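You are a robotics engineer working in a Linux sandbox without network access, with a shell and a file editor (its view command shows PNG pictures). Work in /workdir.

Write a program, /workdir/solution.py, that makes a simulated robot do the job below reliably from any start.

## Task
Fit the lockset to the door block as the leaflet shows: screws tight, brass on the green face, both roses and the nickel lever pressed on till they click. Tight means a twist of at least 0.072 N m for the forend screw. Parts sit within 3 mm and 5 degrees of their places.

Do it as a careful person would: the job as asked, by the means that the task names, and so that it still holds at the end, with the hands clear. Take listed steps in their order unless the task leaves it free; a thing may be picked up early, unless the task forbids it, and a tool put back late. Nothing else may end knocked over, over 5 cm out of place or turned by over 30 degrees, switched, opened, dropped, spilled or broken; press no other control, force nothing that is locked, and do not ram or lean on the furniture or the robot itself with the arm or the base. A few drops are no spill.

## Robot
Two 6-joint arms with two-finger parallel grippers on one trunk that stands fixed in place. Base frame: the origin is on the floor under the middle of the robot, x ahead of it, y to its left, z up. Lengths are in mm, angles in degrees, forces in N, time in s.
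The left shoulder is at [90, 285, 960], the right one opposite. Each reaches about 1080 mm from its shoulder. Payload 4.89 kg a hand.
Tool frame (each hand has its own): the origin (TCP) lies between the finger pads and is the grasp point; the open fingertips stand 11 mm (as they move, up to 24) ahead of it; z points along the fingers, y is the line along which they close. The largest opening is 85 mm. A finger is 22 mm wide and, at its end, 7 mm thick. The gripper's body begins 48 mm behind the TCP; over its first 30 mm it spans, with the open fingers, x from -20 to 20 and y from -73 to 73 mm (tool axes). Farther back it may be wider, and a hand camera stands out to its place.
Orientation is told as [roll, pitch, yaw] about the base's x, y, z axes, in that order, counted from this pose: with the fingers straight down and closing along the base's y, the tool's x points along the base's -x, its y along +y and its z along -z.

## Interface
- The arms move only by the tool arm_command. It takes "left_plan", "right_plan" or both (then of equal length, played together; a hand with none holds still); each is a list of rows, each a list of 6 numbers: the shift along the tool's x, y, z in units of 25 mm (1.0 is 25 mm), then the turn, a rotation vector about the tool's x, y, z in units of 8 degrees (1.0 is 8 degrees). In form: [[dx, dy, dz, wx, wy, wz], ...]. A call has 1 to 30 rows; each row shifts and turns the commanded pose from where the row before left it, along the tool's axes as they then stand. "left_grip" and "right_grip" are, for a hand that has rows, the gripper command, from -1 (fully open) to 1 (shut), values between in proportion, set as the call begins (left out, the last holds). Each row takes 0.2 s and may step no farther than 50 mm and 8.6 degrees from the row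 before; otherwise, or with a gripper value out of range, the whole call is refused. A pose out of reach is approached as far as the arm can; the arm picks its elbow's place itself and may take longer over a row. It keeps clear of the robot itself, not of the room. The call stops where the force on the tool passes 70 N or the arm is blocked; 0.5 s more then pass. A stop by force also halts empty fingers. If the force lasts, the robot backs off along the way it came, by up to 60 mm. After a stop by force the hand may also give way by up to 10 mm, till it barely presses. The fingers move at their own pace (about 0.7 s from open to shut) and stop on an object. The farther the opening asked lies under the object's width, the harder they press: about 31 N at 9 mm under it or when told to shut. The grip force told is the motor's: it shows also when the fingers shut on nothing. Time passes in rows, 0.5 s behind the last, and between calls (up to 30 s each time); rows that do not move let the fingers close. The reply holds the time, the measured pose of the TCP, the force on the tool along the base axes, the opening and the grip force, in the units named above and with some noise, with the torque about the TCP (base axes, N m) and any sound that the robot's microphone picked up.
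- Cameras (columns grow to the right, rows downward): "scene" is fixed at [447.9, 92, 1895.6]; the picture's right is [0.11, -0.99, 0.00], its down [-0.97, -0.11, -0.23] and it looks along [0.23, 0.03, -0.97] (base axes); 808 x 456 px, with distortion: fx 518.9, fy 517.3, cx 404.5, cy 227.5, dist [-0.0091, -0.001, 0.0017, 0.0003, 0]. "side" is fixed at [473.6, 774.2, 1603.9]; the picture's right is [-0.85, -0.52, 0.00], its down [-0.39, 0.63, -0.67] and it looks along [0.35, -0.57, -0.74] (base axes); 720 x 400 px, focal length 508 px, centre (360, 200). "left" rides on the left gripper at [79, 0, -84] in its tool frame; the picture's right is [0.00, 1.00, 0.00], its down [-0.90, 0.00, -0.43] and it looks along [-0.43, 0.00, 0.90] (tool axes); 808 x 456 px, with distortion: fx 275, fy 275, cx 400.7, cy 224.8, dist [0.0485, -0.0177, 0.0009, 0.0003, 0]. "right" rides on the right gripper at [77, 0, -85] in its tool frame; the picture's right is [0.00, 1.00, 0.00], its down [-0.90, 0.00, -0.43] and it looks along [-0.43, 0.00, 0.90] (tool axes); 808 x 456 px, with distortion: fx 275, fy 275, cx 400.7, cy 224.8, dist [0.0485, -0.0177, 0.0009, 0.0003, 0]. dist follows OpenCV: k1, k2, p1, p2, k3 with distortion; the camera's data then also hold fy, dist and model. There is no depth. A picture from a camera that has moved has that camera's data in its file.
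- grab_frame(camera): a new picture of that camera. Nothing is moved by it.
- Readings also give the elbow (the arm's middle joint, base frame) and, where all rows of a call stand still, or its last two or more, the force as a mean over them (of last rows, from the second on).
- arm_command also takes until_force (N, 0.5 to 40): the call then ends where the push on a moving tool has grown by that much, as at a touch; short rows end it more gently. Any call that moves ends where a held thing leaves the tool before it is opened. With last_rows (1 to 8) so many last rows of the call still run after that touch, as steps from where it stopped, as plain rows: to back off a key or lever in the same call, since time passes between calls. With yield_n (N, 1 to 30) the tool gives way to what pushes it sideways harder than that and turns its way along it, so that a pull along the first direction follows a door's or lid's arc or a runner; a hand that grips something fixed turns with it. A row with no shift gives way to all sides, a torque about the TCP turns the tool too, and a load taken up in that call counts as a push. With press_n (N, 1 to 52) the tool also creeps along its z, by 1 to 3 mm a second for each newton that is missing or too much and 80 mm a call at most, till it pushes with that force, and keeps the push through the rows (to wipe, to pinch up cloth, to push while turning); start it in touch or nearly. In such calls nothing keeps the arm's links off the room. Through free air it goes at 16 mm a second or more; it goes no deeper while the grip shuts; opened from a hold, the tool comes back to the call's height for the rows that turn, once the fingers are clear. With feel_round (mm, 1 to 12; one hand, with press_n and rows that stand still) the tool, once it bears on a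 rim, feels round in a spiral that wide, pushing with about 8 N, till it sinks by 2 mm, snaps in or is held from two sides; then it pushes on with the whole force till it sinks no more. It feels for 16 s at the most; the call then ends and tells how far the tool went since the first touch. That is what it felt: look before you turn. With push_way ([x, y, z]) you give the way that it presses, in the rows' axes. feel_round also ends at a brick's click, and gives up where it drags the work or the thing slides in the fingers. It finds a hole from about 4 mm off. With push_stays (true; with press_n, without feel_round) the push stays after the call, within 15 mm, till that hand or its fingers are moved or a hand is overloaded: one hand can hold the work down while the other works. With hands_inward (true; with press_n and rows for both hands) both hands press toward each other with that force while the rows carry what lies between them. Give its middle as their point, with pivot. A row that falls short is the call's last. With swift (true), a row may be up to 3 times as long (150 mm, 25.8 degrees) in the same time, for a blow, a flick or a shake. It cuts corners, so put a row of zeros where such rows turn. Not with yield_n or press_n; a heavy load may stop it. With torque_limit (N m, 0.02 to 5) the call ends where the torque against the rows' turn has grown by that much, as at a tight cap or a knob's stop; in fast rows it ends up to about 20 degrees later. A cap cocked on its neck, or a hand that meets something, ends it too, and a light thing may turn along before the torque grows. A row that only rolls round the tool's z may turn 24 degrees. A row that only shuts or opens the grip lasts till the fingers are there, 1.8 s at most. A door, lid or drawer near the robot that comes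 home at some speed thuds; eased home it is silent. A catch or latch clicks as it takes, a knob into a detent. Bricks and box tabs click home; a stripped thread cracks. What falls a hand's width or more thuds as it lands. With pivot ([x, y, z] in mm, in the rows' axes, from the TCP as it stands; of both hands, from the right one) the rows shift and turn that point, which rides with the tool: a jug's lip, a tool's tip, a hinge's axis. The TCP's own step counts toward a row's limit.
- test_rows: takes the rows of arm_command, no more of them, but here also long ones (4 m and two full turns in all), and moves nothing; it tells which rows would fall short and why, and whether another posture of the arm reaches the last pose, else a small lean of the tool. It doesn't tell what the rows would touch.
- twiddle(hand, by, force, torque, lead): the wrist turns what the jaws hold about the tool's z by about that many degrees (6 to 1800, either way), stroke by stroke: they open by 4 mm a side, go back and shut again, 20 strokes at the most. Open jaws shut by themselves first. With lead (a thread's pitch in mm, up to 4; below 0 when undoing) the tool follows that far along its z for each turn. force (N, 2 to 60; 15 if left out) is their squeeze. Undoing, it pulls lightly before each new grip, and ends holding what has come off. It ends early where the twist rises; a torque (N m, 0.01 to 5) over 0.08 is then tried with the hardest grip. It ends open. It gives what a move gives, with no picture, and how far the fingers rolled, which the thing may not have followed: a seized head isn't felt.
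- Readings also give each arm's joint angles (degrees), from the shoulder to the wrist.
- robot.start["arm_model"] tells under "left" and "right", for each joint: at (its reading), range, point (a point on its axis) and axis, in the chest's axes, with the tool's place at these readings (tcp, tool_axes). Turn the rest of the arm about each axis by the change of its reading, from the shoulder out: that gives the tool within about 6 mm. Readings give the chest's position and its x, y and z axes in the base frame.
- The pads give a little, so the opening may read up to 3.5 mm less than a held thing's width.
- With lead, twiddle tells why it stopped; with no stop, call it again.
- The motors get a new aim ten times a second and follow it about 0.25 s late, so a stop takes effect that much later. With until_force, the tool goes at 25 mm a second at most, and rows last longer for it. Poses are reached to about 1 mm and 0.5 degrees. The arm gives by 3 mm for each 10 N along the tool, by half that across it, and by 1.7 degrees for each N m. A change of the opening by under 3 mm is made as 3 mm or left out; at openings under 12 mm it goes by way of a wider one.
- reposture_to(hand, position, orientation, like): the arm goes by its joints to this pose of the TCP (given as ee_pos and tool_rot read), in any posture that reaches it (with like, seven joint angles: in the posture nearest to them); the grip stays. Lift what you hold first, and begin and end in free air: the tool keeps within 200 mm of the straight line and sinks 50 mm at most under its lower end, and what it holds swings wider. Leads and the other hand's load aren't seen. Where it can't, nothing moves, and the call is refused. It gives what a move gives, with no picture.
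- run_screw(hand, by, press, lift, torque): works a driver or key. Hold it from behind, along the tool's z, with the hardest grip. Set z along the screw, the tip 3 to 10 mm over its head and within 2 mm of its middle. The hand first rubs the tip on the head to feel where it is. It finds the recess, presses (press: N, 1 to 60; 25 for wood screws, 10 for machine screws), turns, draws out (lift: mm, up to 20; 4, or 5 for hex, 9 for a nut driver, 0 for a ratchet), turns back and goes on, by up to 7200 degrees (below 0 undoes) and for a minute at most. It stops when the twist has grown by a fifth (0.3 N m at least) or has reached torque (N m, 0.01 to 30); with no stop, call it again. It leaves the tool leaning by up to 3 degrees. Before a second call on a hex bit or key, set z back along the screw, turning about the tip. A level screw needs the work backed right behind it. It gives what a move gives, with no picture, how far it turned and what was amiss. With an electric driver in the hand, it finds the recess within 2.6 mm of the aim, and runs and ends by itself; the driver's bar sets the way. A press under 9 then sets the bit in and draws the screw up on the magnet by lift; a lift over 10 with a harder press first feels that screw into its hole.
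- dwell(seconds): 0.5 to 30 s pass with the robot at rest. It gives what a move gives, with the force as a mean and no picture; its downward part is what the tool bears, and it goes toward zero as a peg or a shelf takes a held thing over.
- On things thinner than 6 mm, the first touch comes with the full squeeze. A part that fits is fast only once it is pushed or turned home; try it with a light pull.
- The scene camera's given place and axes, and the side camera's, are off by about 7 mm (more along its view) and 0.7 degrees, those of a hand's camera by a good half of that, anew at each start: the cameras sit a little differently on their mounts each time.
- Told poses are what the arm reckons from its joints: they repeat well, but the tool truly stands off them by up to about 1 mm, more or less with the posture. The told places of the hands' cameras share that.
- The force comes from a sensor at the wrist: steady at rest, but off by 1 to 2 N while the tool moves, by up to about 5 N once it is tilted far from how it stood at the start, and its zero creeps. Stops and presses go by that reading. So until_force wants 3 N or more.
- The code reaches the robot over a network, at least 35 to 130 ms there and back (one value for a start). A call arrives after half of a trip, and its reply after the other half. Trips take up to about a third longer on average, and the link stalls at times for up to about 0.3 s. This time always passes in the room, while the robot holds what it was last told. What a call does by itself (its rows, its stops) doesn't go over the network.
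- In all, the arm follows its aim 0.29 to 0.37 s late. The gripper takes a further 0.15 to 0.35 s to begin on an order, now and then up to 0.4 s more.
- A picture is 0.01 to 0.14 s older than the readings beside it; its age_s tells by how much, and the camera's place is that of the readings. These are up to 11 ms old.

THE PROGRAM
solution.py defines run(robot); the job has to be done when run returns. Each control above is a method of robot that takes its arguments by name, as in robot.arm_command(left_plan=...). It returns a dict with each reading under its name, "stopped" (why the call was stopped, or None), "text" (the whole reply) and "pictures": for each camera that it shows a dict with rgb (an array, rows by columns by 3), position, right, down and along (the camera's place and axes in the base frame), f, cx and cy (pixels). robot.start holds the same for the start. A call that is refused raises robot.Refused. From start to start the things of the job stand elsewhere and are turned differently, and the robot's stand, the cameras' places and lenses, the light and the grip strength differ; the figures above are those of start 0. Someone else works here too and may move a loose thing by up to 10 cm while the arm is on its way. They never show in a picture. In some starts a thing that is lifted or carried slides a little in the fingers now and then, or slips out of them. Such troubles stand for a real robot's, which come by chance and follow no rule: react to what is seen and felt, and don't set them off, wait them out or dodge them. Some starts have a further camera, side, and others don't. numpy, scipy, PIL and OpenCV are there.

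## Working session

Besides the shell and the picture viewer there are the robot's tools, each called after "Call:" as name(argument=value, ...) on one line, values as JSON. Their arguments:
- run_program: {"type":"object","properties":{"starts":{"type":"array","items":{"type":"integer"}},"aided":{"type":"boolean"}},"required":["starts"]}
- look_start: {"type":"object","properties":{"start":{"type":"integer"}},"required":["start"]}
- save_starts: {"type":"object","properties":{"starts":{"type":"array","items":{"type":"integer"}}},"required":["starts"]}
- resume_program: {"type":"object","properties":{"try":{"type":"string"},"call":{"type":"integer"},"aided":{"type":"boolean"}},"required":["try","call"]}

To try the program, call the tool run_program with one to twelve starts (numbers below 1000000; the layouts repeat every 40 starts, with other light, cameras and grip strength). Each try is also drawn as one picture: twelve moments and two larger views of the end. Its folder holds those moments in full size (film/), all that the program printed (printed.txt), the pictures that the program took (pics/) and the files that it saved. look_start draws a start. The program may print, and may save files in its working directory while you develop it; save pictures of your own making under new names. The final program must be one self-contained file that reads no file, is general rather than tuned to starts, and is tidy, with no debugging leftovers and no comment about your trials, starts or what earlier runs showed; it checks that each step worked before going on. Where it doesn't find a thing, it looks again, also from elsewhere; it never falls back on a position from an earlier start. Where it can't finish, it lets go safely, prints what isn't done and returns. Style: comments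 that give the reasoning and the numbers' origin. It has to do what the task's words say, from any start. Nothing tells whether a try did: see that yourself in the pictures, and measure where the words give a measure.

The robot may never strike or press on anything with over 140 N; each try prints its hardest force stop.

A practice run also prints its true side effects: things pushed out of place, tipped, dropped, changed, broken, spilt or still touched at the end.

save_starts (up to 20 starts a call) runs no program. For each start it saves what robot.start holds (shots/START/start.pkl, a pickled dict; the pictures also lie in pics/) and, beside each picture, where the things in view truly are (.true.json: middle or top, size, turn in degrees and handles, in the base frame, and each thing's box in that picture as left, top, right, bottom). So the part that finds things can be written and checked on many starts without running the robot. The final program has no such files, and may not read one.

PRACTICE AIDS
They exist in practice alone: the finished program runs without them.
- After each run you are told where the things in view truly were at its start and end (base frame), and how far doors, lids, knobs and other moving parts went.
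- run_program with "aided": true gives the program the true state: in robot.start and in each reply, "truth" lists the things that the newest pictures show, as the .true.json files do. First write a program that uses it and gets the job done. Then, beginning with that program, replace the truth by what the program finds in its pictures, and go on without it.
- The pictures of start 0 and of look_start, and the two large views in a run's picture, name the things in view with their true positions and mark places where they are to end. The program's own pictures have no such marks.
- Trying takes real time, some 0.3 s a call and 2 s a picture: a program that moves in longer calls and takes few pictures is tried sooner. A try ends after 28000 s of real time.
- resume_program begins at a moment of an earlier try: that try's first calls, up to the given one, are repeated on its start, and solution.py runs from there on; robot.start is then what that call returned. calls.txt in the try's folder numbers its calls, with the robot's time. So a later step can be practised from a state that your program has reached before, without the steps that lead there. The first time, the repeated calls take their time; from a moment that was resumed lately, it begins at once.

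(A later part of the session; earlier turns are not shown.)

```bash
cd /workdir; cat src/p7_job.py
```

```text
# ---------------------------------------------------------------------------
# The job.
# ---------------------------------------------------------------------------

# Where a part catches on a rim, the aim is tried again this far off, in case of a steady error.
NUDGES = [(0, 0), (0, 0), (0.7, 0), (-0.7, 0), (0, 0.7), (0, -0.7)]
SNAP_FORCE = 36.0    # the roses snap at about 20 N and the nickel lever at 27 N
HELD_FORCE = 24.0    # what a part can be pushed with before it slides between the pads
SCREW_TORQUE = 0.09  # the 0.072 N m asked for, plus twice the noise of the wrist's sensor
SCREW_LIMIT = 0.18   # a twist that the thread bears without harm
SCREW_LEAD = 0.8     # the head sinks by 5 mm in a good six turns
STROKE = 64.0        # degrees, in eight rows
SCREW_CLEAR = 22.0   # from a seated head, the fingertips are then clear of the bolts
HEAD_HEIGHT = 3.5    # a seated head over the door; the pads slip off its dome unless they reach 2.6 mm down
ROUND_HEAD = 14.0    # the opening in which the fingers go round a head
OFF_DOOR = 32.0      # opened so far, the fingertips have swung up by 0.9 mm


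def stroke_about(head, lean):
    """The tool's poses in one clockwise stroke, with the shut fingertips on the screw's head whose axes these are.

    A longer stroke would bring a finger to the deadbolt.  The more the hand leans about its closing
    line, the nearer the head is to the pads' lower corner, where they reach farthest down its side.
    """
    leaning = turn(Y, -lean) @ shift(-min(2 * lean, 9), 0, -fingertip(0))
    return np.array([head @ turn(Z, angle) @ leaning for angle in np.linspace(-STROKE / 2, STROKE / 2, 9)])


def lowest(tool):
    """The height of the lowest corner of the fingertips as they go round a head."""
    return carry(tool, np.c_[CORNERS * (11, ROUND_HEAD / 2 + 7), np.full(4, fingertip(ROUND_HEAD))])[:, 2].min()


@contextlib.contextmanager
def trying(grasp):
    """A grasp that leads to trouble becomes less likely to be chosen again."""
    try:
        yield
    except Trouble:
        grasp.cost += 3
        raise


class Fitter(Eyes):
    """The steps of the job.  Each raises Trouble if it did not work, and can then be tried again."""

    def close_on(self, hand, part, grasp):
        """From just behind a grasp, go in and shut the fingers; come back if that goes amiss."""
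        start, tool = self.tool(hand), self.where(part) @ grasp.pose
        self.straight(hand, tool @ shift(0, 0, 10 - BACK))
        if part.shape is SCREW:
            # The pads must reach within a millimetre of the table, so they feel for it.
            self.settle(hand, tool @ shift(0, 0, -8), until_force=6)
            if self.straight(hand, shift(0, 0, -3) @ tool, 2, until_force=4):
                self.straight(hand, shift(0, 0, 0.5) @ self.tool(hand))
        else:
            self.straight(hand, tool, 5, until_force=7, still=2)
        if apart(self.tool(hand), tool)[0] < 3.5:
            least = 1.5 if part.shape is SCREW and not grasp.fits else grasp.width - 3.5
            if least < self.grip(hand, 0) < grasp.width + 3:
                return
            self.grip(hand, grasp.opening)
        self.straight(hand, start)
        raise Trouble(f"the {hand} hand got no proper hold of the {part.name}")

    def let_go(self, hand, grasp):
        self.grip(hand, grasp.opening)
        self.straight(hand, self.tool(hand) @ shift(0, 0, -BACK))

    def take(self, part, hand, grasp, pose):
        """Take hold of a lying thing.  Returns False if the last look shows it moved, so that a new plan is needed."""
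        self.park(OTHER[hand])
        self.move(hand, pose @ grasp.pose @ shift(0, 0, -BACK), grasp.opening)
        part.pose, pictures = pose, [self.snap(hand)]
        self.review(pictures, but=part)
        seen = self.refit(part, pictures)
        if seen.share < FAINTLY:
            part.misses.append(pose)
            part.lose(pose)
            return False
        part.pose = seen.pose
        distance, angle = apart(pose @ grasp.pose, seen.pose @ grasp.pose)
        if distance > 5 or angle > 8:
            return False
        try:
            self.close_on(hand, part, grasp)
        except Trouble:
            part.misses.append(pose)
            part.lose(pose)
            raise
        part.pose, part.hand, part.grasp, part.misses = None, hand, grasp.but(grasp.pose), []
        return True

    def pick_up(self, part, hand, grasp, pose):
        with trying(grasp):
            taken = self.take(part, hand, grasp, pose)
        if taken:
            self.straight(hand, shift(0, 0, grasp.lift) @ self.tool(hand), 12)

    def put(self, part, pose):
        """Lower a held thing to the table at this pose, and let go of it."""
        hand, grasp = part.hand, part.grasp
        self.straight(hand, shift(0, 0, -3) @ pose @ grasp.pose, 4, until_force=4)
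        part.pose, part.hand = shift(*(self.where(part) - pose)[:2, 3], 0) @ pose, None
        self.let_go(hand, grasp)

    def lay_down(self, part, regrasp=True):
        """Lay a held part on a free spot; for a regrasp, on one from which it can be taken well."""
        poses = self.places(part)[:12]
        if regrasp:
            poses.sort(key=lambda pose: -self.chain(part, pose)[0])
        with contextlib.suppress(NoWay):
            self.park(OTHER[part.hand])
        for pose in poses:
            try:
                self.move(part.hand, shift(0, 0, 22) @ pose @ part.grasp.pose)
            except NoWay:
                continue
            return self.put(part, pose)
        raise Trouble(f"there is no place to lay the {part.name} down")

    def hand_over(self, part, taker, grasp, pose):
        giver = part.hand
        self.move(giver, pose @ part.grasp.pose)
        self.gauge(part, [self.snap(giver)])
        if self.agree(part.grasp, grasp):
            self.move(taker, self.where(part) @ grasp.pose @ shift(0, 0, -BACK), grasp.opening)
            self.gauge(part, [self.snap(giver), self.snap(taker)])
            self.close_on(taker, part, grasp)
            given, part.hand, part.grasp = part.grasp, taker, grasp.but(grasp.pose)
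            self.let_go(giver, given)

    def stayed(self, part):
        """Whether a part that was lost at its hole has stayed in it."""
        if part.lost_at is None or np.linalg.norm(
                carry(inv(self.door @ part.home), part.lost_at)[:2] - part.shape.middle[:2]) > 15:
            return False
        if part.shape is not SCREW:
            return self.inspect(part) is not None
        out = self.feel_head(*self.over_screw(part))
        if out > 7:   # one that lies across the hole comes to 5 mm
            part.pose, part.fitted = self.door @ part.home @ shift(0, 0, out), True
        return part.fitted

    def fetch(self, part):
        """Get a part into a hand, so held that it can be put home."""
        for _ in range(12):
            if self.where(part) is None and not self.stayed(part):
                self.find(part)
            if part.fitted:
                return
            chain = self.chain(part)[1]
            if not part.hand:
                step = chain[0] if chain else self.any_pick(part)
                if step:
                    self.pick_up(part, *step)
                else:
                    self.make_room(part)
            elif not chain:
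                self.lay_down(part)
            elif len(chain) > 1:
                with trying(chain[1][1]):
                    self.hand_over(part, *chain[1])
            else:
                return
        raise Trouble(f"the {part.name} could not be taken in a way that lets it be fitted")

    def any_pick(self, part):
        """The best way to take a part at all, to lay it down where there is more room; if need be, with less berth."""
        for less in (0, 3):
            solids = [s.grown(-less) for s in self.solids(but=part)]
            picks = self.picks(part, part.grasps + part.nips, part.pose, solids)
            if picks:
                hand, grasp = max(picks, key=lambda pick: min(picks[pick][0], 14) - pick[1].cost)
                return hand, grasp, picks[hand, grasp][1]
        return None

    def make_room(self, part):
        """Slide aside the block that keeps the hands from a part."""
        for block in self.furniture[2:0:-1]:
            if block.pose is not None:
                with contextlib.suppress(NoWay):
                    return self.slide(block, *self.room_for(part, block))
        part.lose(part.pose)
        raise Trouble(f"no hand can get at the {part.name}")

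    def present(self, part):
        """Bring a held part before its hole.  Returns the twin of its home that the arm gets to best."""
        ease = self.fit_ease(part.hand, part, part.grasp, self.solids(but=part))
        if ease.max() <= 0:
            raise NoWay(f"the {part.name} is not so held that it can be put home")
        homes = self.homes(part)
        home = homes[np.argmax(ease - [apart(home, self.where(part))[1] / 20 for home in homes])]
        self.move(part.hand, home @ shift(0, 0, part.stroke + AHEAD) @ part.grasp.pose)
        return home

    def aim(self, part):
        """Measure a held part against the door, seen from both hands.  Returns its home as its own arm reckons it."""
        hand, balls = part.hand, part.shape.balls
        lead = balls[balls[:, 2] - balls[:, 3] < (balls[:, 2] - balls[:, 3]).min() + 3, :3]
        points = np.r_[lead[::1 + len(lead) // 12], balls[::1 + len(balls) // 6, :3]]
        home = self.present(part)
        for _ in range(3):
            # One camera cannot tell how far away a thing is, so the other hand's looks from the side.
            thought = self.where(part)
            sight = unit(carry(thought, points).mean(0) - (self.tool(hand) @ self.lenses[hand])[:3, 3])
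            try:
                pictures = [self.look([OTHER[hand]], carry(thought, points), 150, -0.3 * Z,
                                      across=[1.2 * sight, 0.9 * home[:3, 2]], but=part)]
            except NoWay:
                pictures = []
            pictures.append(self.snap(hand))
            correction = [self.register(picture, part) for picture in pictures][-1]
            if not self.gauge(part, pictures, correction):
                raise Trouble(f"the {part.name} cannot be made out in the hand")
            distance, angle = apart(thought, self.where(part))
            self.park(OTHER[hand])
            home = self.present(part)
            if distance < 4 and angle < 4:
                break
        return inv(correction) @ home

    def push(self, part, home, force):
        """Push a held part along its way home, with this force at most.  Returns how far from home it stays."""
        # The arm gives by 0.3 mm a newton.  A screw only has to stand in its hole: it sinks on by itself.
        end = part.short if part.shape is SCREW else -1 - 0.3 * force
        way = carry(inv(home), self.where(part)[:3, 3])[2] - end
        self.straight(part.hand, shift(-way * home[:3, 2]) @ self.tool(part.hand), 4, until_force=force)
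        return carry(inv(home), self.where(part)[:3, 3])[2]

    def insert(self, part):
        """Put a held part into its hole, and let go of it there."""
        hand, snaps, screw = part.hand, self.snaps, part.shape is SCREW
        enough = part.short + (5 if screw else 2)
        for nudge in NUDGES:
            self.stop_backing()
            home = self.aim(part) @ shift(*nudge, 0)
            self.back(part)
            if self.backing:
                # It snaps on at whatever angle it has to the spindle, which the backing hand has turned a little.
                home = home @ turn(Z, -self.twist(self.parts[6], self.backing))
            tip = inv(part.grasp.pose) @ shift(0, 0, -24) if screw else None
            self.settle(hand, home @ shift(0, 0, part.stroke) @ part.grasp.pose, tip, until_force=6)
            out = self.push(part, home, 4 if screw else 8)
            # A screw would only tip over between the pads.  The others often come free as the hand gives way
            # after a stop.  Only if they don't are they felt in, since that wrenches at a part that is home.
            for _ in range(0 if screw else 4):
                if out > enough:
                    before, out = out, self.push(part, home, 10)
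                    if out > max(before - 1.5, enough):
                        self.press(hand, -home[:3, 2], 12, 4, feel_round=3)
                        out = self.push(part, home, 8)
                    if out > before - 1.5:
                        break
            if out < enough:
                break
            self.straight(hand, shift(home[:3, 2] * (part.stroke + AHEAD - out)) @ self.tool(hand), 10)
        else:
            raise Trouble(f"the {part.name} does not go in")
        if not screw:
            self.push(part, home, HELD_FORCE if part.short else 14)
            part.fast |= self.snaps > snaps
        part.pose = self.door @ part.home @ shift(0, 0, 0 if part.fast else part.short)
        part.hand, part.fitted = None, True
        self.let_go(hand, part.grasp)

    def press_on(self, part, hand, force, **options):
        """Press a fitted part toward the door with the fingertips."""
        ease, touch, opening = self.presses(part, hand)
        if ease <= 0:
            raise NoWay(f"the {hand} hand cannot get at the {part.name} to press it")
        home = self.door @ part.home
        out = home[:3, 2]
        self.move(hand, shift(part.pose[:3, 3] - home[:3, 3] + 18 * out) @ touch, opening)
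        self.straight(hand, shift(-4 * out) @ touch, 3, until_force=7)
        self.press(hand, -out, force, **options)

    def draw_back(self, hand, part):
        # A press leaves the commanded pose up to 18 mm deeper than the tool, so the first move falls short.
        away = shift(22 * part.pose[:3, 2]) @ self.tool(hand)
        for _ in range(2):
            self.straight(hand, away)

    def back(self, part):
        """The brass lever sits loose, and must be held against the nickel lever's push."""
        if part.shape is NICKEL_LEVER and not self.backing:
            hand = OTHER[part.fitters[0]]
            self.press_on(self.parts[6], hand, SNAP_FORCE + 4, push_stays=True)
            self.backing = hand

    def stop_backing(self):
        hand, self.backing = self.backing, None
        if hand:
            self.draw_back(hand, self.parts[6])

    def press_home(self, part):
        """Press a fitted part home, and listen for its snap."""
        self.back(part)
        hand = max(part.fitters, key=lambda hand: self.presses(part, hand)[0])
        self.park(OTHER[hand])
        snaps = self.snaps
        self.press_on(part, hand, SNAP_FORCE if part.short else 15)
        part.fast |= self.snaps > snaps
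        self.draw_back(hand, part)

    def over_screw(self, screw):
        """Bring a hand over a screw's hole.  Returns the hand, and its stroke about the seated head.

        The fingers close across the door, which keeps them off the bolts.  At the end of its reach
        the hand leans toward its shoulder instead.
        """
        top, along = (self.door @ screw.home)[:3, 3], self.door[:3, 0]
        for lean in np.arange(0, 12, 0.5):
            ways = []
            for hand in HANDS:
                inward = (ARM_BASE * (1, -1 if hand == "left" else 1, 1) - top) * (X + Y)
                stroke = stroke_about(frame(top, -Z, inward if lean else along * (along @ inward)), lean)
                ways.append((leeway(joints_for(hand, shift(0, 0, SCREW_CLEAR) @ stroke)).min(), hand, stroke))
            ease, hand, stroke = max(ways, key=lambda way: way[0])
            if ease > 0:
                self.park(OTHER[hand])
                self.move(hand, shift(0, 0, SCREW_CLEAR) @ stroke[-1], 30)
                error = carry(self.register(self.snap(hand), screw), top) - top
                return hand, shift(*-error[:2], TABLE + DOOR_HEIGHT - self.door[2, 3]) @ stroke
        raise NoWay(f"the {screw.name} is out of reach")

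    def feel(self, hand, seat, opening, depth):
        """Lower the fingertips over a screw's hole until they touch something, by so much below seat at most."""
        self.grip(hand, opening)
        self.settle(hand, shift(0, 0, 12) @ seat, until_force=5)
        self.straight(hand, shift(0, 0, -depth) @ seat, 2, until_force=4)

    def feel_head(self, hand, stroke):
        """Returns how high a screw's head stands over its seat: -4 on the bare forend."""
        self.feel(hand, stroke[-1], 0, 4)
        out = (self.tool(hand) - stroke[-1])[2, 3]
        self.straight(hand, shift(0, 0, SCREW_CLEAR) @ stroke[-1])
        return out

    def feel_door(self, hand, stroke):
        """Returns the height of the door's edge beside a screw, and leaves the open fingers round its head.

        Touch tells heights better than pictures do, so the stroke is put right by it.
        """
        self.feel(hand, stroke[-1], ROUND_HEAD, HEAD_HEIGHT + 3)
        self.play(hand, [shift(0, 0, -1) @ self.tool(hand)], still=2)   # after the touch, the hand has given way
        door = lowest(self.tool(hand))
        found = abs(door - TABLE - DOOR_HEIGHT) < 2.3
        self.straight(hand, shift(0, 0, 4 if found else SCREW_CLEAR) @ self.tool(hand))
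        if not found:
            raise Trouble("the fingers do not get down round the screw's head")
        stroke[:, 2, 3] += door + HEAD_HEIGHT - lowest(stroke[-1])
        return door

    def hover(self, hand, pose, low, high):
        """Bring the tool over a pose, with its fingertips between two heights.

        A move of under a millimetre is left out or overdone, so it gets there in hops.
        """
        pose = shift(0, 0, (low + high) / 2 - lowest(pose)) @ pose
        for _ in range(10):
            tool = self.tool(hand)
            if low < lowest(tool) < high and np.linalg.norm((tool - pose)[:2, 3]) < 0.7 and apart(tool, pose)[1] < 1:
                break
            goal = line(tool, pose, 5)[2]
            self.play(hand, [shift(0, 0, 3) @ goal, goal], still=2)

    def centre(self, hand, stroke, at):
        """Move a stroke toward where the pinched head has drawn the tool from its pose with this index."""
        closing = stroke[at, :3, 1] * (X + Y)
        stroke[:, :3, 3] += 0.7 * closing * (closing @ (self.tool(hand) - stroke[at])[:3, 3])

    def ratchet(self, hand, stroke, margin, count, torque, out=0.0):
        """Turn a screw between the fingers, in so many strokes at most.  Returns whether the twist rose so high.

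        The fingertips must not rub on the door.  They keep a margin over it, and more while the head
        still stands out.  A mere roll keeps the tool's height, and wide open fingers keep clear between
        the strokes.  A leaning hand has no room for that beside the latch, and is lifted to turn back.
        """
        door, stopped = self.feel_door(hand, stroke), None
        opening, lift = (OFF_DOOR, np.eye(4)) if np.allclose(stroke[0, :3, 2], -Z) else (ROUND_HEAD, shift(0, 0, 3))
        for done in range(count):
            self.grip(hand, opening)
            if self.play(hand, [*lift @ stroke[::-1], stroke[0]], start=stroke[-1], until_force=15):
                break
            spare = max(out - 1.5 - SCREW_LEAD * done * STROKE / 360, 0)
            self.hover(hand, stroke[0], door + margin - 0.2, door + margin + 0.2 + spare)
            if not 7 < self.grip(hand, 0) < 11:
                break
            self.centre(hand, stroke, 0)
            stopped = self.play(hand, stroke[1:], start=stroke[0], torque_limit=torque)
            if stopped:
                break
            if self.opening(hand) > 7:
                self.centre(hand, stroke, -1)
        stiff = "torque" in str(stopped) and self.opening(hand) > 7
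        self.grip(hand, ROUND_HEAD)
        self.straight(hand, shift(0, 0, SCREW_CLEAR) @ self.tool(hand))
        return stiff

    def tighten(self, screw):
        """Run a screw in between the fingers until its head is down, and go on until its twist is felt to be enough."""
        hand, stroke = self.over_screw(screw)
        out = self.feel_head(hand, stroke)
        for margin in (0.5, 0.45, 0.35, 0.25, 0.2):
            if out > 1.3:
                self.ratchet(hand, stroke, margin, math.ceil(out / SCREW_LEAD * 360 / STROKE), SCREW_TORQUE, out)
                out = self.feel_head(hand, stroke)
            if -2 < out <= 1.3 and not screw.fast:
                # The pads slip at little more than the twist asked for, but each stroke gains a little even so.
                # After many such strokes, half the margin will do for a weak grip.
                self.ratchet(hand, stroke, margin, 16, SCREW_LIMIT)
                screw.fast = self.ratchet(hand, stroke, margin, 3, SCREW_TORQUE - 0.009 * (margin < 0.4))
                out = self.feel_head(hand, stroke)
        screw.pose = self.door @ screw.home @ shift(0, 0, 0 if screw.fast else out)
        if out <= -2:
            screw.lose(screw.pose)
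        if not screw.fast:
            raise Trouble(f"the {screw.name} " + ("does not get tight" if screw.fitted else "is not in its hole"))

    def fasten(self, part):
        """Get a part that sits in the door home and fast, and see that it is."""
        out, most = 0, 2.3 if part in self.parts[6:] else 1.5   # the levers have 1.5 mm of play between them
        for tries in range(4):
            if out > most or not part.fast:
                self.press_home(part)
            self.stop_backing()
            out = self.inspect(part)
            if out is None:
                part.lose(part.pose)
                raise Trouble(f"the {part.name} has not stayed in the door")
            # What is home and does not snap under three full presses has snapped before.
            part.fast |= tries > 1 and out < most - 0.5
            if part.fast and out < most:
                return
        raise Trouble(f"the {part.name} does not go home")

    def locate(self, thing):
        if thing.pose is not None:
            seen = self.refit(thing, [self.look_at(thing, thing.pose)])
            thing.pose = seen.pose
            if seen.share < LIKELY:
                thing.lose(seen.pose)
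        if thing.pose is None:
            self.find(thing)

    def slide(self, thing, goals, cost):
        """Slide a thing over the table to one of these poses, barely lifted."""
        hand, grasp, twin, goal = self.shove(thing, goals, cost / 5)
        if self.take(thing, hand, grasp, thing.pose @ twin):
            thing.was = self.where(thing) if thing.was is None else thing.was
            self.straight(hand, shift(0, 0, 1.5) @ self.tool(hand))
            self.straight(hand, shift(0, 0, 1.5) @ goal @ twin @ grasp.pose, 6, until_force=15)
            self.put(thing, shift(0, 0, -1.5) @ self.where(thing))
        self.locate(thing)

    def clear_way(self, part):
        """The brass lever's handle hangs down as it goes in, and the empty block may stand in its way."""
        block, sweep = self.furniture[2], self.sweep(part)
        if part.shape is not BRASS_LEVER or part.hand:
            return
        self.locate(block)
        for _ in range(5):
            if gaps(block.shape, block.pose[None], sweep)[0] > 3:
                return
            goals, cost = self.near(block.pose, 160, 3000)
            free = gaps(block.shape, goals, sweep) > 7
            self.slide(block, goals[free], cost[free])
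        raise Trouble(f"the {block.name} stays in the {part.name}'s way")

    def put_back(self, block):
        """Slide a block back, unless it and all that is in it are well within the 5 cm and 30 degrees allowed."""
        for _ in range(4 * (block.was is not None)):
            self.locate(block)
            was = min(block.was @ block.shape.twins, key=lambda twin: apart(block.pose, twin)[1])
            moves = [apart(a.pose, b.pose) for a, b in zip(block.shape.at(block.pose), block.shape.at(was))]
            if (np.max(moves, 0) < (40, 20)).all():
                return
            self.slide(block, *self.near(was, 36, 600))

    def pair_screws(self):
        """The screws are alike: give each the hole that it is taken to more easily."""
        screws = self.parts[1:3]
        if all(screw.pose is not None and not screw.fitted for screw in screws):
            worths = []
            for _ in range(2):
                worths.append(sum(max(self.chain(screw)[0], -20) for screw in screws))
                screws[0].pose, screws[1].pose = screws[1].pose, screws[0].pose
            if worths[1] > worths[0]:
                screws[0].pose, screws[1].pose = screws[1].pose, screws[0].pose

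    def fit_part(self, part):
        if part is self.parts[1]:
            self.pair_screws()
        if not part.fitted:
            self.clear_way(part)
            self.fetch(part)
        if not part.fitted:
            try:
                self.insert(part)
            except Trouble:
                if part.hand:   # after a second failure in one hold, it is taken anew
                    part.grasp.fits, part.grasp.failed = not part.grasp.failed, True
                raise
        if part.shape is not SCREW:
            self.fasten(part)
        elif not part.fast:
            self.tighten(part)

    def persist(self, step, *arguments, tries=6):
        """Try a step until it works.  Returns whether it did."""
        for _ in range(tries):
            try:
                self.stop_backing()
                step(*arguments)
                return True
            except (Trouble, ValueError, IndexError) as trouble:   # the latter where a picture gives nothing to work on
                print(f"Trouble: {trouble}.")
        return False

    def clear_hands(self):
        for hand in HANDS:
            if self.held(hand):
                self.lay_down(self.held(hand), regrasp=False)
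        for hand in HANDS:
            self.park(hand)

    def work(self):
        """Do the job.  Returns the names of the parts that are not done."""
        to_do = list(self.parts)
        if self.persist(self.survey, tries=2):
            # The green face is the left one, so the left hand backs the brass lever.
            self.parts[7].fitters = ("right",)
            while to_do and self.persist(self.fit_part, to_do[0], tries=12):
                to_do.pop(0)
            self.persist(self.clear_hands, tries=3)
            for block in self.furniture:
                self.persist(self.put_back, block, tries=3)
            # Nothing but friction holds the cylinder, and the hands have been at work close by it.
            if not to_do and not self.persist(self.fit_part, self.parts[4]):
                to_do.append(self.parts[4])
        self.persist(self.clear_hands, tries=3)
        return [part.name for part in to_do]


def run(robot):
    left = Fitter(robot).work()
    print("Not done: " + ", ".join(left) + "." if left else "The lockset is fitted.")
```

```bash
cd /workdir; W=170 ./lg 082_start120 650 1217 | head -150
```

```text
 651 1328 ratchet 0.5 16 0.18 = False n 16 hops 19 lean 0.0 door 900.37 low 0.09..0.64 fxy 1.7 g 36.2 [121.0]
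 654 1333 * l [701.7 130.1 924.4] F [0.0, 0.0, 0.5] T 0.0 op 13.7 TOUCH
 663 1346 * l [701.6 129.9 925.1] F [-0.1, 0.1, -0.2] T -0.05 op 8.8 the torque grew by the amount asked; the commanded pose is now the measured one
 666 1348 ratchet 0.5 3 0.09 = True n 1 hops 3 lean 0.0 door 900.31 low 0.56..0.56 fxy 0.1 g 36.1 [121.0]
 669 1355 * l [701.8 130.1 927.8] F [-0.5, 0.1, 1.0] T 0.01 op 0.0 TOUCH
 670 1356 feel_head -0.10 top 904.02
 670 1356 > fit_part nickel rose
 670 1356 chain 21.1 r
 670 1356 > take nickel rose right G(w52 z[0.57, 0.0, -0.82] f1) [881.9 11.5 721. ]
 673 1367 refit nickel rose c24 [pic33r] Fit([882.2 11.7 721. ] 0.78 n103) E[0.2 -0.3 1. ]
 677 1374 chain 21.1 r
 677 1374 > insert nickel rose
 681 1385 gauge c27 [pic34l pic35r] 0.82 n228 step [-1.4 0.4 -0.7 -0.5 0.5 -0.1] rel [-1.5 0.1 20.2 -0.6 0.3 -0.3] E[0.3 -0.6 1.2]
 685 1396 * r [798. 78.8 844.6] F [-1.4, -4.1, -2.8] T -0.07 op 51.7 TOUCH
 685 1396 push nickel rose [799.9 107.8 843.9] 8 = 1.7
 686 1397 * r [799.1 83.1 843.9] F [-1.3, -17.3, -2.7] T 0.14 op 51.1 heard: snap
 686 1397 push nickel rose [799.9 107.8 843.9] 24.0 = -2.6
 692 1408 inspect c30 0.4 0.72 n197 E[0.2 -0.8 1. ] [[800.0, 103.0, 843.0]]
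 692 1408 > fit_part thumbturn cylinder
 692 1408 chain 21.0 r
 692 1408 > take thumbturn cylinder right G(w28 z[0.0, -0.64, -0.77] f1) [620.1 71.3 766.9]
 694 1413 refit drilled block c31 [pic38r] Fit([681.3 -51.7 719.8] 0.95 n146) E[1.2 -1.7 -0.2]
 694 1413 refit brass rose c32 [pic38r] Fit([661.8 219.3 720.7] 0.92 n72) E[0.7 0.3 0.7]
 694 1413 refit thumbturn cylinder c33 [pic38r] Fit([619.5 71.2 767.4] 0.81 n157) E[-0.5 -0.7 1.4]
 698 1419 chain 21.0 r
 698 1419 > insert thumbturn cylinder
 702 1431 gauge c36 [pic39l pic40r] 0.75 n445 step [-1.1 -3.3 -1.6 -5.2 -0.1 1.7] rel [-0.8 -2.9 58.8 -5.3 -0.1 1.6] E[-0.6 -0.2 0.4]
 707 1444 gauge c39 [pic41l pic42r] 0.72 n437 step [0.2 -0.3 -0.4 -0.2 0.3 0.2] rel [0.7 -0.1 60.1 -0.6 0.2 0.2] E[-0.1 -0.5 0.9]
 711 1456 * r [743.5 67.8 850.8] F [-3.4, -2.7, -4.1] T -0.42 op 28.1 TOUCH
 711 1456 push thumbturn cylinder [742.7 107.6 843.7] 8 = -0.1
 712 1457 push thumbturn cylinder [742.7 107.6 843.7] 14 = -0.2
 718 1468 inspect c42 0.8 0.67 n247 E[0.2 -1.1 2. ] [[743.0, 117.0, 842.0]]
 718 1468 > fit_part brass rose
 718 1468 chain 21.1 l
 718 1468 > take brass rose left G(w52 z[0.57, 0.0, -0.82] f1) [661.1 218.7 720.4]
 721 1477 refit brass rose c43 [pic45l] Fit([660.5 217.9 720.5] 0.92 n149) E[-0.5 -1.1 0.5]
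 725 1484 chain 21.1 l
 725 1484 > insert brass rose
 726 1490 !! SLIP? left [792.4 217.5 845.7] door [22.1 87.8 -55.3] the held thing left the tool; the commanded pose is now the measured one thud ['stopped in row 28 (left
 726 1490 ! aim the brass rose has slipped out of the left hand
 726 1490 ! insert the brass rose has slipped out of the left hand
 726 1490 ! fit_part the brass rose has slipped out of the left hand
 726 1490 > fit_part brass rose
 730 1498 inspect c46 None 0.55 n136 [[815.0, 238.0, 725.0]]
 730 1498 stayed brass rose = False
 730 1498 > find brass rose
 737 1513 refit slotted block c47 [pic48l pic49l pic50l] Fit([842.5 337.8 720.5] 0.91 n350) E[0.4 0. 0.5]
 737 1513 refit brass lever c48 [pic48l pic49l pic50l] Fit([618. 384.2 730.5] 0.90 n73) E[1.7 -0.7 1.4]
 741 1527 remeasure [815.6 237.6 720.5] [pic51l pic52l] Fit([815.5 237.4 731.3] 0.88 n246) tilt 179.7 E[0.5 -0.6 1.3]
 741 1527 seek brass rose 5 [815.5 237.4 731.3] E[0.5 -0.6 1.3]
 741 1527 chain -inf 
 741 1527 > take brass rose left G(w52 z[0.0, 0.0, 1.0] f0) [815.5 237.4 731.3]
 743 1530 refit slotted block c49 [pic53l] Fit([842.2 337.5 721.3] 0.98 n105) E[0.1 -0.5 1.3]
 743 1530 refit brass rose c50 [pic53l] Fit([815.3 236.9 730.5] 0.85 n198) E[0.3 -1.1 0.5]
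 747 1537 chain -inf 
 747 1537 > lay_down brass rose
 747 1537 chain -inf 
 747 1537 chain -inf 
 747 1537 chain -inf 
 747 1537 chain -inf 
 747 1537 chain -inf 
 747 1537 chain -inf 
 747 1537 chain -inf 
 747 1537 chain -inf 
 747 1537 chain -inf 
 747 1537 chain -inf 
 747 1537 chain -inf 
 747 1537 chain -inf 
 748 1544 > put brass rose [843.5 493.7 731. ]
 749 1546 * l [843.9 493.8 742.8] F [0.2, -0.1, 0.3] T 0.0 op 50.8 TOUCH
 751 1548 chain -inf 
 751 1548 > take brass rose left G(w52 z[0.0, 0.0, 1.0] f0) [843.9 493.8 731. ]
 753 1549 refit brass rose c51 [pic54l] Fit([843.8 492.4 730.5] 0.87 n198) E[-0.2 -0.6 0.5]
 757 1556 chain -inf 
 757 1556 > lay_down brass rose
 757 1556 chain -inf 
 757 1556 chain -inf 
 757 1556 chain -inf 
 757 1556 chain -inf 
 757 1556 chain -inf 
 757 1556 chain -inf 
 757 1556 chain -inf 
 757 1556 chain -inf 
 757 1556 chain -inf 
 757 1556 chain -inf 
 757 1556 chain -inf 
 757 1556 chain -inf 
 758 1562 > put brass rose [824.3 497.6 731. ]
 759 1564 * l [824.1 497. 742.8] F [0.0, 0.1, -0.3] T 0.01 op 50.8 TOUCH
 761 1566 chain -inf 
 761 1566 > take brass rose left G(w52 z[0.0, 0.0, 1.0] f0) [824.2 497. 731. ]
 763 1568 refit slotted block c52 [pic55l] Fit([842.3 338.1 720.9] 0.00 n0) E[0.3 0.1 0.9]
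 763 1568 refit brass lever c53 [pic55l] Fit([616.9 383.7 729.7] 0.91 n147) E[0.6 -0.9 1.1]
 763 1568 refit brass rose c54 [pic55l] Fit([824.5 495.3 730.2] 0.87 n198) E[-19.5 2.3 0.2]
 767 1575 !! SLIP? left [824.6 496. 787. ] door [54.2 366.3 -114. ] the held thing left the tool; the commanded pose is now the measured one thud ['stopped in row 5 (left
 767 1575 ! fit_part the brass rose has slipped out of the left hand
 767 1575 > fit_part brass rose
 767 1575 stayed brass rose = False
 767 1575 > find brass rose
 773 1587 refit slotted block c55 [pic56l pic57l pic58l] Fit([842.2 338.1 721.1] 0.95 n329) E[0.1 0.1 1.1]
 773 1587 refit brass lever c56 [pic56l pic57l pic58l] Fit([617.1 384.4 730. ] 0.80 n329) E[0.7 -0.7 1.2]
 777 1600 remeasure [824.6 495.3 721. ] [pic59l pic60l] Fit([824.5 495.5 731.1] 0.89 n247) tilt 179.7 E[0.5 -0.5 1.1]
 777 1600 seek brass rose 5 [824.5 495.5 731.1] E[0.5 -0.5 1.1]
 777 1600 chain -inf 
 777 1600 > take brass rose left G(w52 z[0.0, 0.0, 1.0] f0) [824.5 495.5 731.1]
 779 1604 refit slotted block c57 [pic61l] Fit([842.3 338.1 720.9] 0.00 n0) E[0.3 0.1 0.9]
 779 1604 refit brass lever c58 [pic61l] Fit([618.4 384.5 730.6] 0.84 n122) E[2.1 -0.7 1.3]
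 779 1604 refit brass rose c59 [pic61l] Fit([824.7 494.8 730.5] 0.87 n198) E[0.7 -1.2 0.5]
 783 1611 chain -inf 
 783 1611 > lay_down brass rose
 783 1611 chain -inf 
 783 1611 chain -inf 
 783 1611 chain -inf 
 783 1611 chain -inf 
 783 1611 chain -inf 
 783 1611 chain -inf 
 783 1611 chain -inf 
 783 1611 chain -inf 
 783 1611 chain -inf 
 783 1611 chain -inf 
 783 1611 chain -inf 
 783 1611 chain -inf 
 784 1614 > put brass rose [839.8 507.8 731. ]
 785 1616 * l [839.5 507.7 742.3] F [0.1, 0.2, -0.1] T -0.02 op 51.7 TOUCH
 787 1619 chain -inf 
 787 1619 > take brass rose left G(w52 z[0.0, 0.0, 1.0] f0) [839.5 507.7 731. ]
 789 1620 refit slotted block c60 [pic62l] Fit([842.6 337.4 721. ] 0.99 n53) E[0.6 -0.7 1. ]
 789 1620 refit brass rose c61 [pic62l] Fit([839.5 506.8 730.7] 0.87 n198) E[15.6 10.8 0.7]
 793 1627 chain -inf 
 793 1627 > lay_down brass rose
 793 1627 chain -inf 
 793 1627 chain -inf 
 793 1627 chain -inf 
 793 1627 chain -inf 
 793 1627 chain -inf 
 793 1627 chain -inf 
 793 1627 chain -inf 
 793 1627 chain -inf 
 793 1627 chain -inf 
 793 1627 chain -inf 
 793 1627 chain -inf 
 793 1627 chain -inf 
 794 1629 > put brass rose [826.8 512.7 731. ]
 795 1631 * l [827.6 512.1 742.6] F [0.0, 0.1, 0.4] T -0.01 op 51.7 TOUCH
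 797 1633 chain -inf 
 797 1633 > take brass rose left G(w52 z[0.0, 0.0, 1.0] f0) [827.6 512.1 731. ]
 799 1635 refit slotted block c62 [pic63l] Fit([842.3 338.1 720.9] 0.00 n0) E[0.3 0.1 0.9]
 799 1635 refit brass rose c63 [pic63l] Fit([827.8 511.2 730.7] 0.86 n198) E[0.8 -0.8 0.7]
 803 1642 chain -inf 
 803 1642 > lay_down brass rose
```

```bash
cd /workdir; cat src/p2_parts.py
```

```text
# ---------------------------------------------------------------------------
# The things.  Sizes were measured in close pictures from the hand cameras.
# The door's axes: origin in the middle of its upper edge, x along that edge
# from the cylinder's hole toward the spindle's, y out of the green face, z up.
# Every part's axes are laid so that it goes home along its own -z.
# ---------------------------------------------------------------------------

TABLE = 720.0                  # over the floor, as the fingertips feel it
DOOR_HEIGHT = 180.0            # of the door's upper edge over the table
FACE = 22.1                    # half the door's thickness
SPINDLE = np.array([30.0, 0.0, -57.0])
OVAL = np.array([-27.0, 0.0, -57.0])
SCREW_HOLES = (68.0, -68.0)
PLATE, ROSE_HEIGHT = 6.4, 10.0  # how far a rose's base plate and the rose stand off the door


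class Shape:
    """Solids, flat marks on them (holes, painted lines), and how many turns about z change nothing."""

    def __init__(self, solids, marks=(), turns=1):
        self.solids, self.marks = solids, list(marks)
        self.twins = np.array([turn(Z, 360 * k / turns) for k in range(turns)])
        self.balls = np.concatenate([s.balls() for s in solids])
        self.middle = np.average([s.pose[:3, 3] for s in solids], 0, [s.size.prod() for s in solids])
        self.radius = np.linalg.norm(self.balls[:, :3] - self.middle, axis=1).max() + 5

    def at(self, pose):
        return [s.at(pose) for s in self.solids]


def mark(middle, out, length, width, rounded=False):
    return Solid(frame(middle, out, X), (length, width, 0), rounded * width / 2)


DOOR = Shape(
    [box((-120, 120), (-FACE, FACE), (-112, 0)), box((-85, 85), (-FACE, FACE), (-169, -112)),
     box((-110, 110), (-60, 60), (-180, -169)), bar(SPINDLE - (FACE + PLATE) * Y, SPINDLE + (FACE + PLATE) * Y, 43.2),
     box((55.5, 82.5), (-45, 45), (-169, -131.4)), box((-82.5, -55.5), (-45, 45), (-169, -131.4))],
    [mark((0, 0, 0), Z, 160.8, 22.8), mark((0, 0, -3.2), Z, 108.6, 14.2), mark((0, 14.1, 0), Z, 240, 0)]
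    + [mark((x, 0, -3.2), Z, 4.3, 4.3, True) for x in SCREW_HOLES]
    + [mark(OVAL + FACE * out, out, 31.2, 18.1, True) for out in (Y, -Y)]
    + [mark(SPINDLE + (FACE + PLATE) * out, out, 13, 13, True) for out in (Y, -Y)])
LOCK = Shape([box((-80, 80), (-11, 11), (-2.6, 0)), box((-54, 54), (-6.5, 6.5), (-78.5, -2.6)),
              box((-44, -12), (-4.7, 4.7), (0, 18)), box((20.2, 39.6), (-5.8, 5.8), (0, 12.5))],
             [mark((x, 0, 0), Z, 5.4, 5.4, True) for x in SCREW_HOLES]
             + [mark(OVAL + 6.5 * out, out, 31.2, 18.1, True) for out in (Y, -Y)]
             + [mark(SPINDLE + 6.5 * out, out, 19, 19, True) for out in (Y, -Y)])
SCREW = Shape([bar((0, 0, -4.5), (0, 0, 0), 8), bar((0, 0, -24), (0, 0, -4.5), 4.5)],
              [mark((0, 0, 0), Z, 5.3, 5.3, True)])
ROSE = Shape([bar((0, 0, 0), (0, 0, ROSE_HEIGHT), 51.6)],
             [mark((0, 0, ROSE_HEIGHT), Z, 12.1, 12.1, True), mark((0, 0, 0), -Z, 45, 45, True)], turns=24)
CYLINDER = Shape([box((-14.8, 14.8), (-8.3, 8.3), (-46, 0), 8.3), box((-19.3, 19.3), (-12.7, 12.7), (0, 3.5), 12.7),
                  bar((0, 0, 3.5), (0, 0, 11), 10.7), box((-13, 13), (-5, 5), (11, 27))], turns=2)
NICKEL_LEVER = Shape([bar((-8.8, 0, 46), (99.8, 0, 46), 18.7), bar((0, 0, 0), (0, 0, 46), 18)],
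                     [mark((0, 0, 0), -Z, 8.6, 8.6)])
BRASS_LEVER = Shape(NICKEL_LEVER.solids + [box((-4, 4), (-4, 4), (-86.3, 0))])

# What else stands on the table, each with its origin on the table top.
LOCK_IN_BLOCK = shift(0, 0, 90.8)
SLOTTED_BLOCK = Shape([box((-75, 75), (-30, 30), (0, 43.6))], turns=2)
LOADED_BLOCK = Shape(SLOTTED_BLOCK.solids + LOCK.at(LOCK_IN_BLOCK), [m.at(LOCK_IN_BLOCK) for m in LOCK.marks])
DRILLED_BLOCK = Shape([box((-75, 75), (-28, 28), (0, 18))], turns=2)
TOOL_BLOCK = Shape([box((-95, 95), (-35, 35), (0, 70)), box((21, 63), (-21, 21), (100, 226), 6),
                    bar((-42, 0, 100), (-42, 0, 196), 30)])
# The two drivers in it spin at a touch, so they get more room; the electric one's way bar stands out at its sides.
DRIVERS = Shape([bar((42, 0, 70), (42, 0, 230), 62), box((34, 50), (-39, 39), (98, 118)),
                 bar((-42, 0, 70), (-42, 0, 200), 40)])
LEAFLET = Shape([box((0, 300), (-210, 210), (-2, 0)).at(shift(0, 0, 5.5) @ turn(Y, -60)),
                 box((5, 193), (-210, 210), (0, 1))])

# The door's clamp is screwed to the table, so the table and the wall behind it are known with the door.
TABLE_CORNER, TABLE_SIZE = shift(-200, -650, -DOOR_HEIGHT), (560, 1300)  # less the strip by the wall
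LEAFLET_PATCH = shift(120, -150, -DOOR_HEIGHT), (385, 790)               # it stands behind the door, facing it
FLOOR = box((-1000, -197), (-1500, 1500), (-182, -180))                  # the speckled floor shows through here
# The strip by the wall is not searched, and is kept clear of, 10 cm high, whatever may lie there.
WALL = [box((520, 700), (-3000, 3000), (-900, 1500)), box((360, 520), (-650, 650), (-DOOR_HEIGHT, -80))]


def resting(shape, axis, degrees):
    """The pose in which a shape, tipped so far, lies on a table at height 0."""
    pose = turn(axis, degrees)
    low = min((s.pose[2, 3] - np.abs(s.pose[2, :3]) @ (s.size / 2 - s.corner * (X + Y))
               - s.corner * np.linalg.norm(s.pose[2, :2])) for s in shape.at(pose))
    return shift(0, 0, -low) @ pose


SCREW_LYING = resting(SCREW, Y, -83.5)   # on the rim of its head and on its tip


class Grasp:
    """A way to hold a part: the tool's pose in the part's axes, and the part's width there."""

    def __init__(self, pose, width, fits=True, spare=12, cost=0.0, lift=45.0):
        """fits tells whether the part can be put home so; spare is how much wider the fingers open.

        lift is how far it is raised straight up at first: the lock stands 32 mm deep in its block.
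        """
        self.pose, self.width, self.opening = pose, width, min(width + spare, 85)
        self.fits, self.cost, self.lift, self.failed = fits, cost, lift, False

    def but(self, pose):
        """This grasp as it has turned out."""
        grasp = copy.copy(self)
        grasp.pose = pose
        return grasp


def pinch(point, closing, approach, tilt, depth, width, cost=0.0, **more):
    """The grasp in which the pads meet a part at point, and reach depth past it along approach.

    Tilted about the closing line, they do so with one corner, and the point lies
    as far inside the pad's end as inside its side.
    """
    sine, cosine = abs(math.sin(math.radians(tilt))), math.cos(math.radians(tilt))
    inside = min(depth / (sine + cosine), 11) if tilt else 11
    ahead = (depth - inside * sine) / cosine
    return Grasp(frame(point, approach, np.cross(closing, approach)) @ turn(Y, tilt)
                 @ shift(np.sign(tilt) * (11 - inside), 0, ahead - fingertip(width)), width,
                 cost=cost + abs(tilt) / 40, **more)


class Part:
    """A loose thing: its shape, the ways to hold it, its place on the door, and where it is now."""

    def __init__(self, name, shape, brass, rests, grasps=(), home=None, stroke=0.0, short=0.0, nips=()):
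        """rests are the ways it can lie, the likeliest first.  nips are further grasps, to get it out of a corner.

        brass tells its colour where that is needed to know it, and is None elsewhere.
        At stroke from its home it is still some 4 mm clear of the hole's rim.  A light
        push leaves it short of home by so much: the rest takes a snap, or the thread.
        """
        self.name, self.shape, self.brass, self.rests = name, shape, brass, rests
        self.home, self.stroke, self.short = home, stroke, short
        own = Solids(shape.solids)

        def leaves_room(grasp):
            return all((own.distance(carry(grasp.pose @ shift(0, 0, -back), balls[:, :3])) > balls[:, 3] - 0.6).all()
                       for back, balls in [(0, hand_balls(grasp.width + 2))]
                       + [(back, hand_balls(grasp.opening)) for back in (0, 15, 30)])

        self.grasps, self.nips = list(filter(leaves_room, grasps)), list(filter(leaves_room, nips))
        self.pose = None              # where it lies or sits, in the base frame, if that is known
        self.hand = self.grasp = None  # while it is held
        self.lost_at = None           # where it was last known to be, once it is missed
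        self.was = None               # where a block stood before it was slid aside
        self.misses = []              # where the fingers found nothing to hold
        self.fitted = False           # it sits in the door, though perhaps not yet home
        self.fast = not short         # it has snapped or been tightened, if it has to
        self.fitters = HANDS

    def same(self, a, b):
        """Whether it would lie at about the same place at these two poses."""
        return np.linalg.norm(carry(a, self.shape.middle) - carry(b, self.shape.middle)) < 0.3 * self.shape.radius + 4

    def credit(self, seen):
        """How far a fit is to be believed: less where the fingers have come up empty before."""
        return seen.share - 0.08 * sum(self.same(seen.pose, miss) for miss in self.misses)

    def lose(self, pose):
        self.lost_at = carry(pose, self.shape.middle)
        self.pose = self.hand = self.grasp = None
        self.fitted, self.fast = False, not self.short


def lock_grasps():
    grasps = [pinch((-24, 0, 9), side * Y, -Z, tilt, 7.5, 10, spare=10)
              for side in (-1, 1) for tilt in (-35, -20, 0, 20, 35)]
    # Lying flat, it can only be taken across its whole height, between the two bolts.
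    grasps += [pinch((4, 0, -39.2), a * Z, b * Y, tilt, 5, 78.5, fits=False)
               for a, b in itertools.product((-1, 1), repeat=2) for tilt in (-40, -20, 0, 20, 40)]
    return grasps


def screw_grasps():
    """Across the head, which lies near the pads' edge so that most of the shank stands free."""
    return [Grasp(frame((0, 0, -2), -X, side * Z) @ turn(Y, side * lean)
                  @ shift(side * aside, 0, depth - fingertip(8.8)), 8.8, spare=8, cost=(side < 0) + abs(lean) / 20)
            for side in (1, -1) for lean, aside, depth in ((-6.5, 6, 3.3), (-14, 3, 1.5), (5, 6, 2.4))]


def screw_nips():
    """Where it lies hemmed in, a leaning hand can nip it from any side and carry it to a better place.

    One that has fallen on its head and stands there is best taken by its shank.
    """
    down = SCREW_LYING[:3, :3].T @ -Z
    nips = [pinch((0, 0, -11), closing, down, tilt, 2.4, 26 * abs(closing[2]) + 8.8 * abs(closing[1]),
                  spare=6, fits=False, cost=3 * abs(closing[2]), lift=14)
            for closing in (turn(down, askew)[:3, 1] for askew in range(0, 360, 4))
            for tilt in (-56, -50, -44, -38, -32, -20, 0, 20, 32, 38, 44, 50, 56)]
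    return nips + [Grasp(frame((0, 0, -12), -X, side * Z) @ turn(Y, side * 45) @ shift(side * 4.5, 0, -fingertip(4)),
                         4, fits=False, spare=14, cost=-5, lift=20) for side in (1, -1)]


def cylinder_grasps():
    tilts = (-70, -55, -40, -25, -12, 0, 12, 25, 40, 55, 70)
    grasps = [pinch((0, 0, 22), X, -Z, tilt, 10, 28.3) for tilt in tilts]
    grasps += [pinch((0, 0, 21), Y, -Z, tilt, 9, 10, cost=2) for tilt in tilts]
    return grasps + [pinch((0, 0, -24), closing, side * approach, tilt, 7, width, fits=False)
                     for closing, approach, width in ((X, Y, 29.6), (Y, X, 16.6))
                     for side in (-1, 1) for tilt in (-40, -20, 0, 20, 40)]


def lever_grasps():
    # Flat on the corner, the pads square the lever up and push right behind its neck.
    grasps = [pinch((0, 0, 40), side * Y, turn(Y, angle)[:3, 0], 0, 14, 18.7, spare=16)
              for side in (-1, 1) for angle in (-18, 0, 20, 40, 60, 80)]
    # By the neck alone, the hand may lean along the door.
    grasps += [pinch((0, 0, 24), side * turn(Z, angle)[:3, 1], turn(Z, angle)[:3, 0], 0, 10, 18, cost=3)
               for side in (-1, 1) for angle in (-40, -22, 22, 40)]
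    for a, b in itertools.product((-1, 1), repeat=2):
        grasps += [pinch((0, 0, 22), a * X, b * Y, tilt, 8, 18, fits=False) for tilt in (-30, 0, 30)]
        grasps += [pinch((along, 0, 46), a * closing, b * approach, tilt, 8, 18.7, fits=False)
                   for along in (40, 65) for closing, approach in ((Z, Y), (Y, Z))
                   for tilt in (-45, -25, 0, 25, 45)]
    return grasps


def nips_round(points, axis, widths, depth):
    """Grasps from all round an axis, at these points on it.  widths are those across the axis, the larger one first."""
    grasps = []
    for point, roll, tilt in itertools.product(points, range(0, 360, 20), (-50, -25, 0, 25, 50)):
        closing, approach = (frame(0 * Z, axis, X + Z) @ turn(Z, roll))[:3, :2].T
        width = widths[1] + (widths[0] - widths[1]) * abs(math.cos(math.radians(roll)))
        grasps += [pinch(point, side * closing, approach, tilt, depth, width, fits=False, spare=10, lift=20)
                   for side in (-1, 1)]
    return grasps


def lock_nips():
    """By the faces of the case, from below and from its ends."""
    ways = [((x, 0, -66), Z) for x in (-40, 0, 40)]
    ways += [((-42 * end, 0, z), end * X) for end in (-1, 1) for z in (-25, -62)]
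    return [pinch(point, side * Y, approach, tilt, 16, 13, fits=False)
            for point, approach in ways for side in (-1, 1) for tilt in (-50, -25, 0, 25, 50)]


def make_parts():
    """The parts, in the order in which the leaflet fits them."""
    def on_face(place, side, height, x):
        return frame(place + side * (FACE + height) * Y, side * Y, x)

    def rose(name, side):
        # The fingertips stay 3.5 mm off the rose's back, or they meet the door before it snaps.
        grasps = [pinch((0, 0, 7), Y, -Z, tilt, 3.5, 51.6) for tilt in (-50, -35, -20, 0, 20, 35, 50)]
        grasps += [pinch((0, 0, 5), X, Z, tilt, 3.5, 51.6, fits=False) for tilt in (-40, -20, 0, 20, 40)]
        nips = [pinch((0, 0, 5), Y, side * X, tilt, 6, 51.6, fits=False)
                for side in (-1, 1) for tilt in (-30, -15, 0, 15, 30)]
        return Part(name, ROSE, side > 0, [resting(ROSE, X, 0), resting(ROSE, X, 180)], grasps,
                    on_face(SPINDLE, side, 0, Z), 11, 2.0, nips)

    def lever(name, side, shape, stroke, short):
        return Part(name, shape, side > 0, [resting(shape, X, -90), resting(shape, X, 90)], lever_grasps(),
                    on_face(SPINDLE, side, ROSE_HEIGHT, -Z), stroke, short,
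                    nips_round([(30, 0, 46), (55, 0, 46), (80, 0, 46)], X, (18.7, 18.7), 6)
                    + nips_round([(0, 0, 18)], Z, (18, 18), 6))

    return [
        Part("mortise lock", LOCK, None, [resting(LOCK, X, tip) for tip in (86.6, -86.6, 0)],
             lock_grasps(), shift(0, 0, -0.5), 83, nips=lock_nips()),
        *[Part(name + " forend screw", SCREW, True, [SCREW_LYING], screw_grasps(), shift(x, 0, 3.5), 23.5, 10.0,
               screw_nips())
          for name, x in zip(("far", "near"), SCREW_HOLES)],
        rose("nickel rose", -1),
        Part("thumbturn cylinder", CYLINDER, None, [resting(CYLINDER, X, 0), resting(CYLINDER, X, 84.5)],
             cylinder_grasps(), on_face(OVAL, -1, 0, X), 50,
             nips=nips_round([(0, 0, -20), (0, 0, -34)], Z, (29.6, 16.6), 6)),
        rose("brass rose", 1),
        lever("brass lever", 1, BRASS_LEVER, 91, 0.0),
        lever("nickel lever", -1, NICKEL_LEVER, 27, 2.4)]


def make_furniture():
    """What else is on the table, the tallest first."""
    across = [pinch((x, 0, 34), Y, -Z, tilt, 12, 60) for x in (-55, -28, 0, 28, 55) for tilt in (-35, -15, 0, 15, 35)]
    by_an_end = [pinch((x, 0, 58), side * Y, -Z, tilt, 14, 70)
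                 for x in (-80, 80) for side in (-1, 1) for tilt in (-70, -55, -40, -25, 25, 40, 55, 70)]
    return [Part("leaflet", LEAFLET, None, [np.eye(4)]), Part("tool block", TOOL_BLOCK, None, [np.eye(4)], by_an_end),
            Part("slotted block", SLOTTED_BLOCK, None, [np.eye(4)], across),
            Part("drilled block", DRILLED_BLOCK, None, [np.eye(4)])]
```

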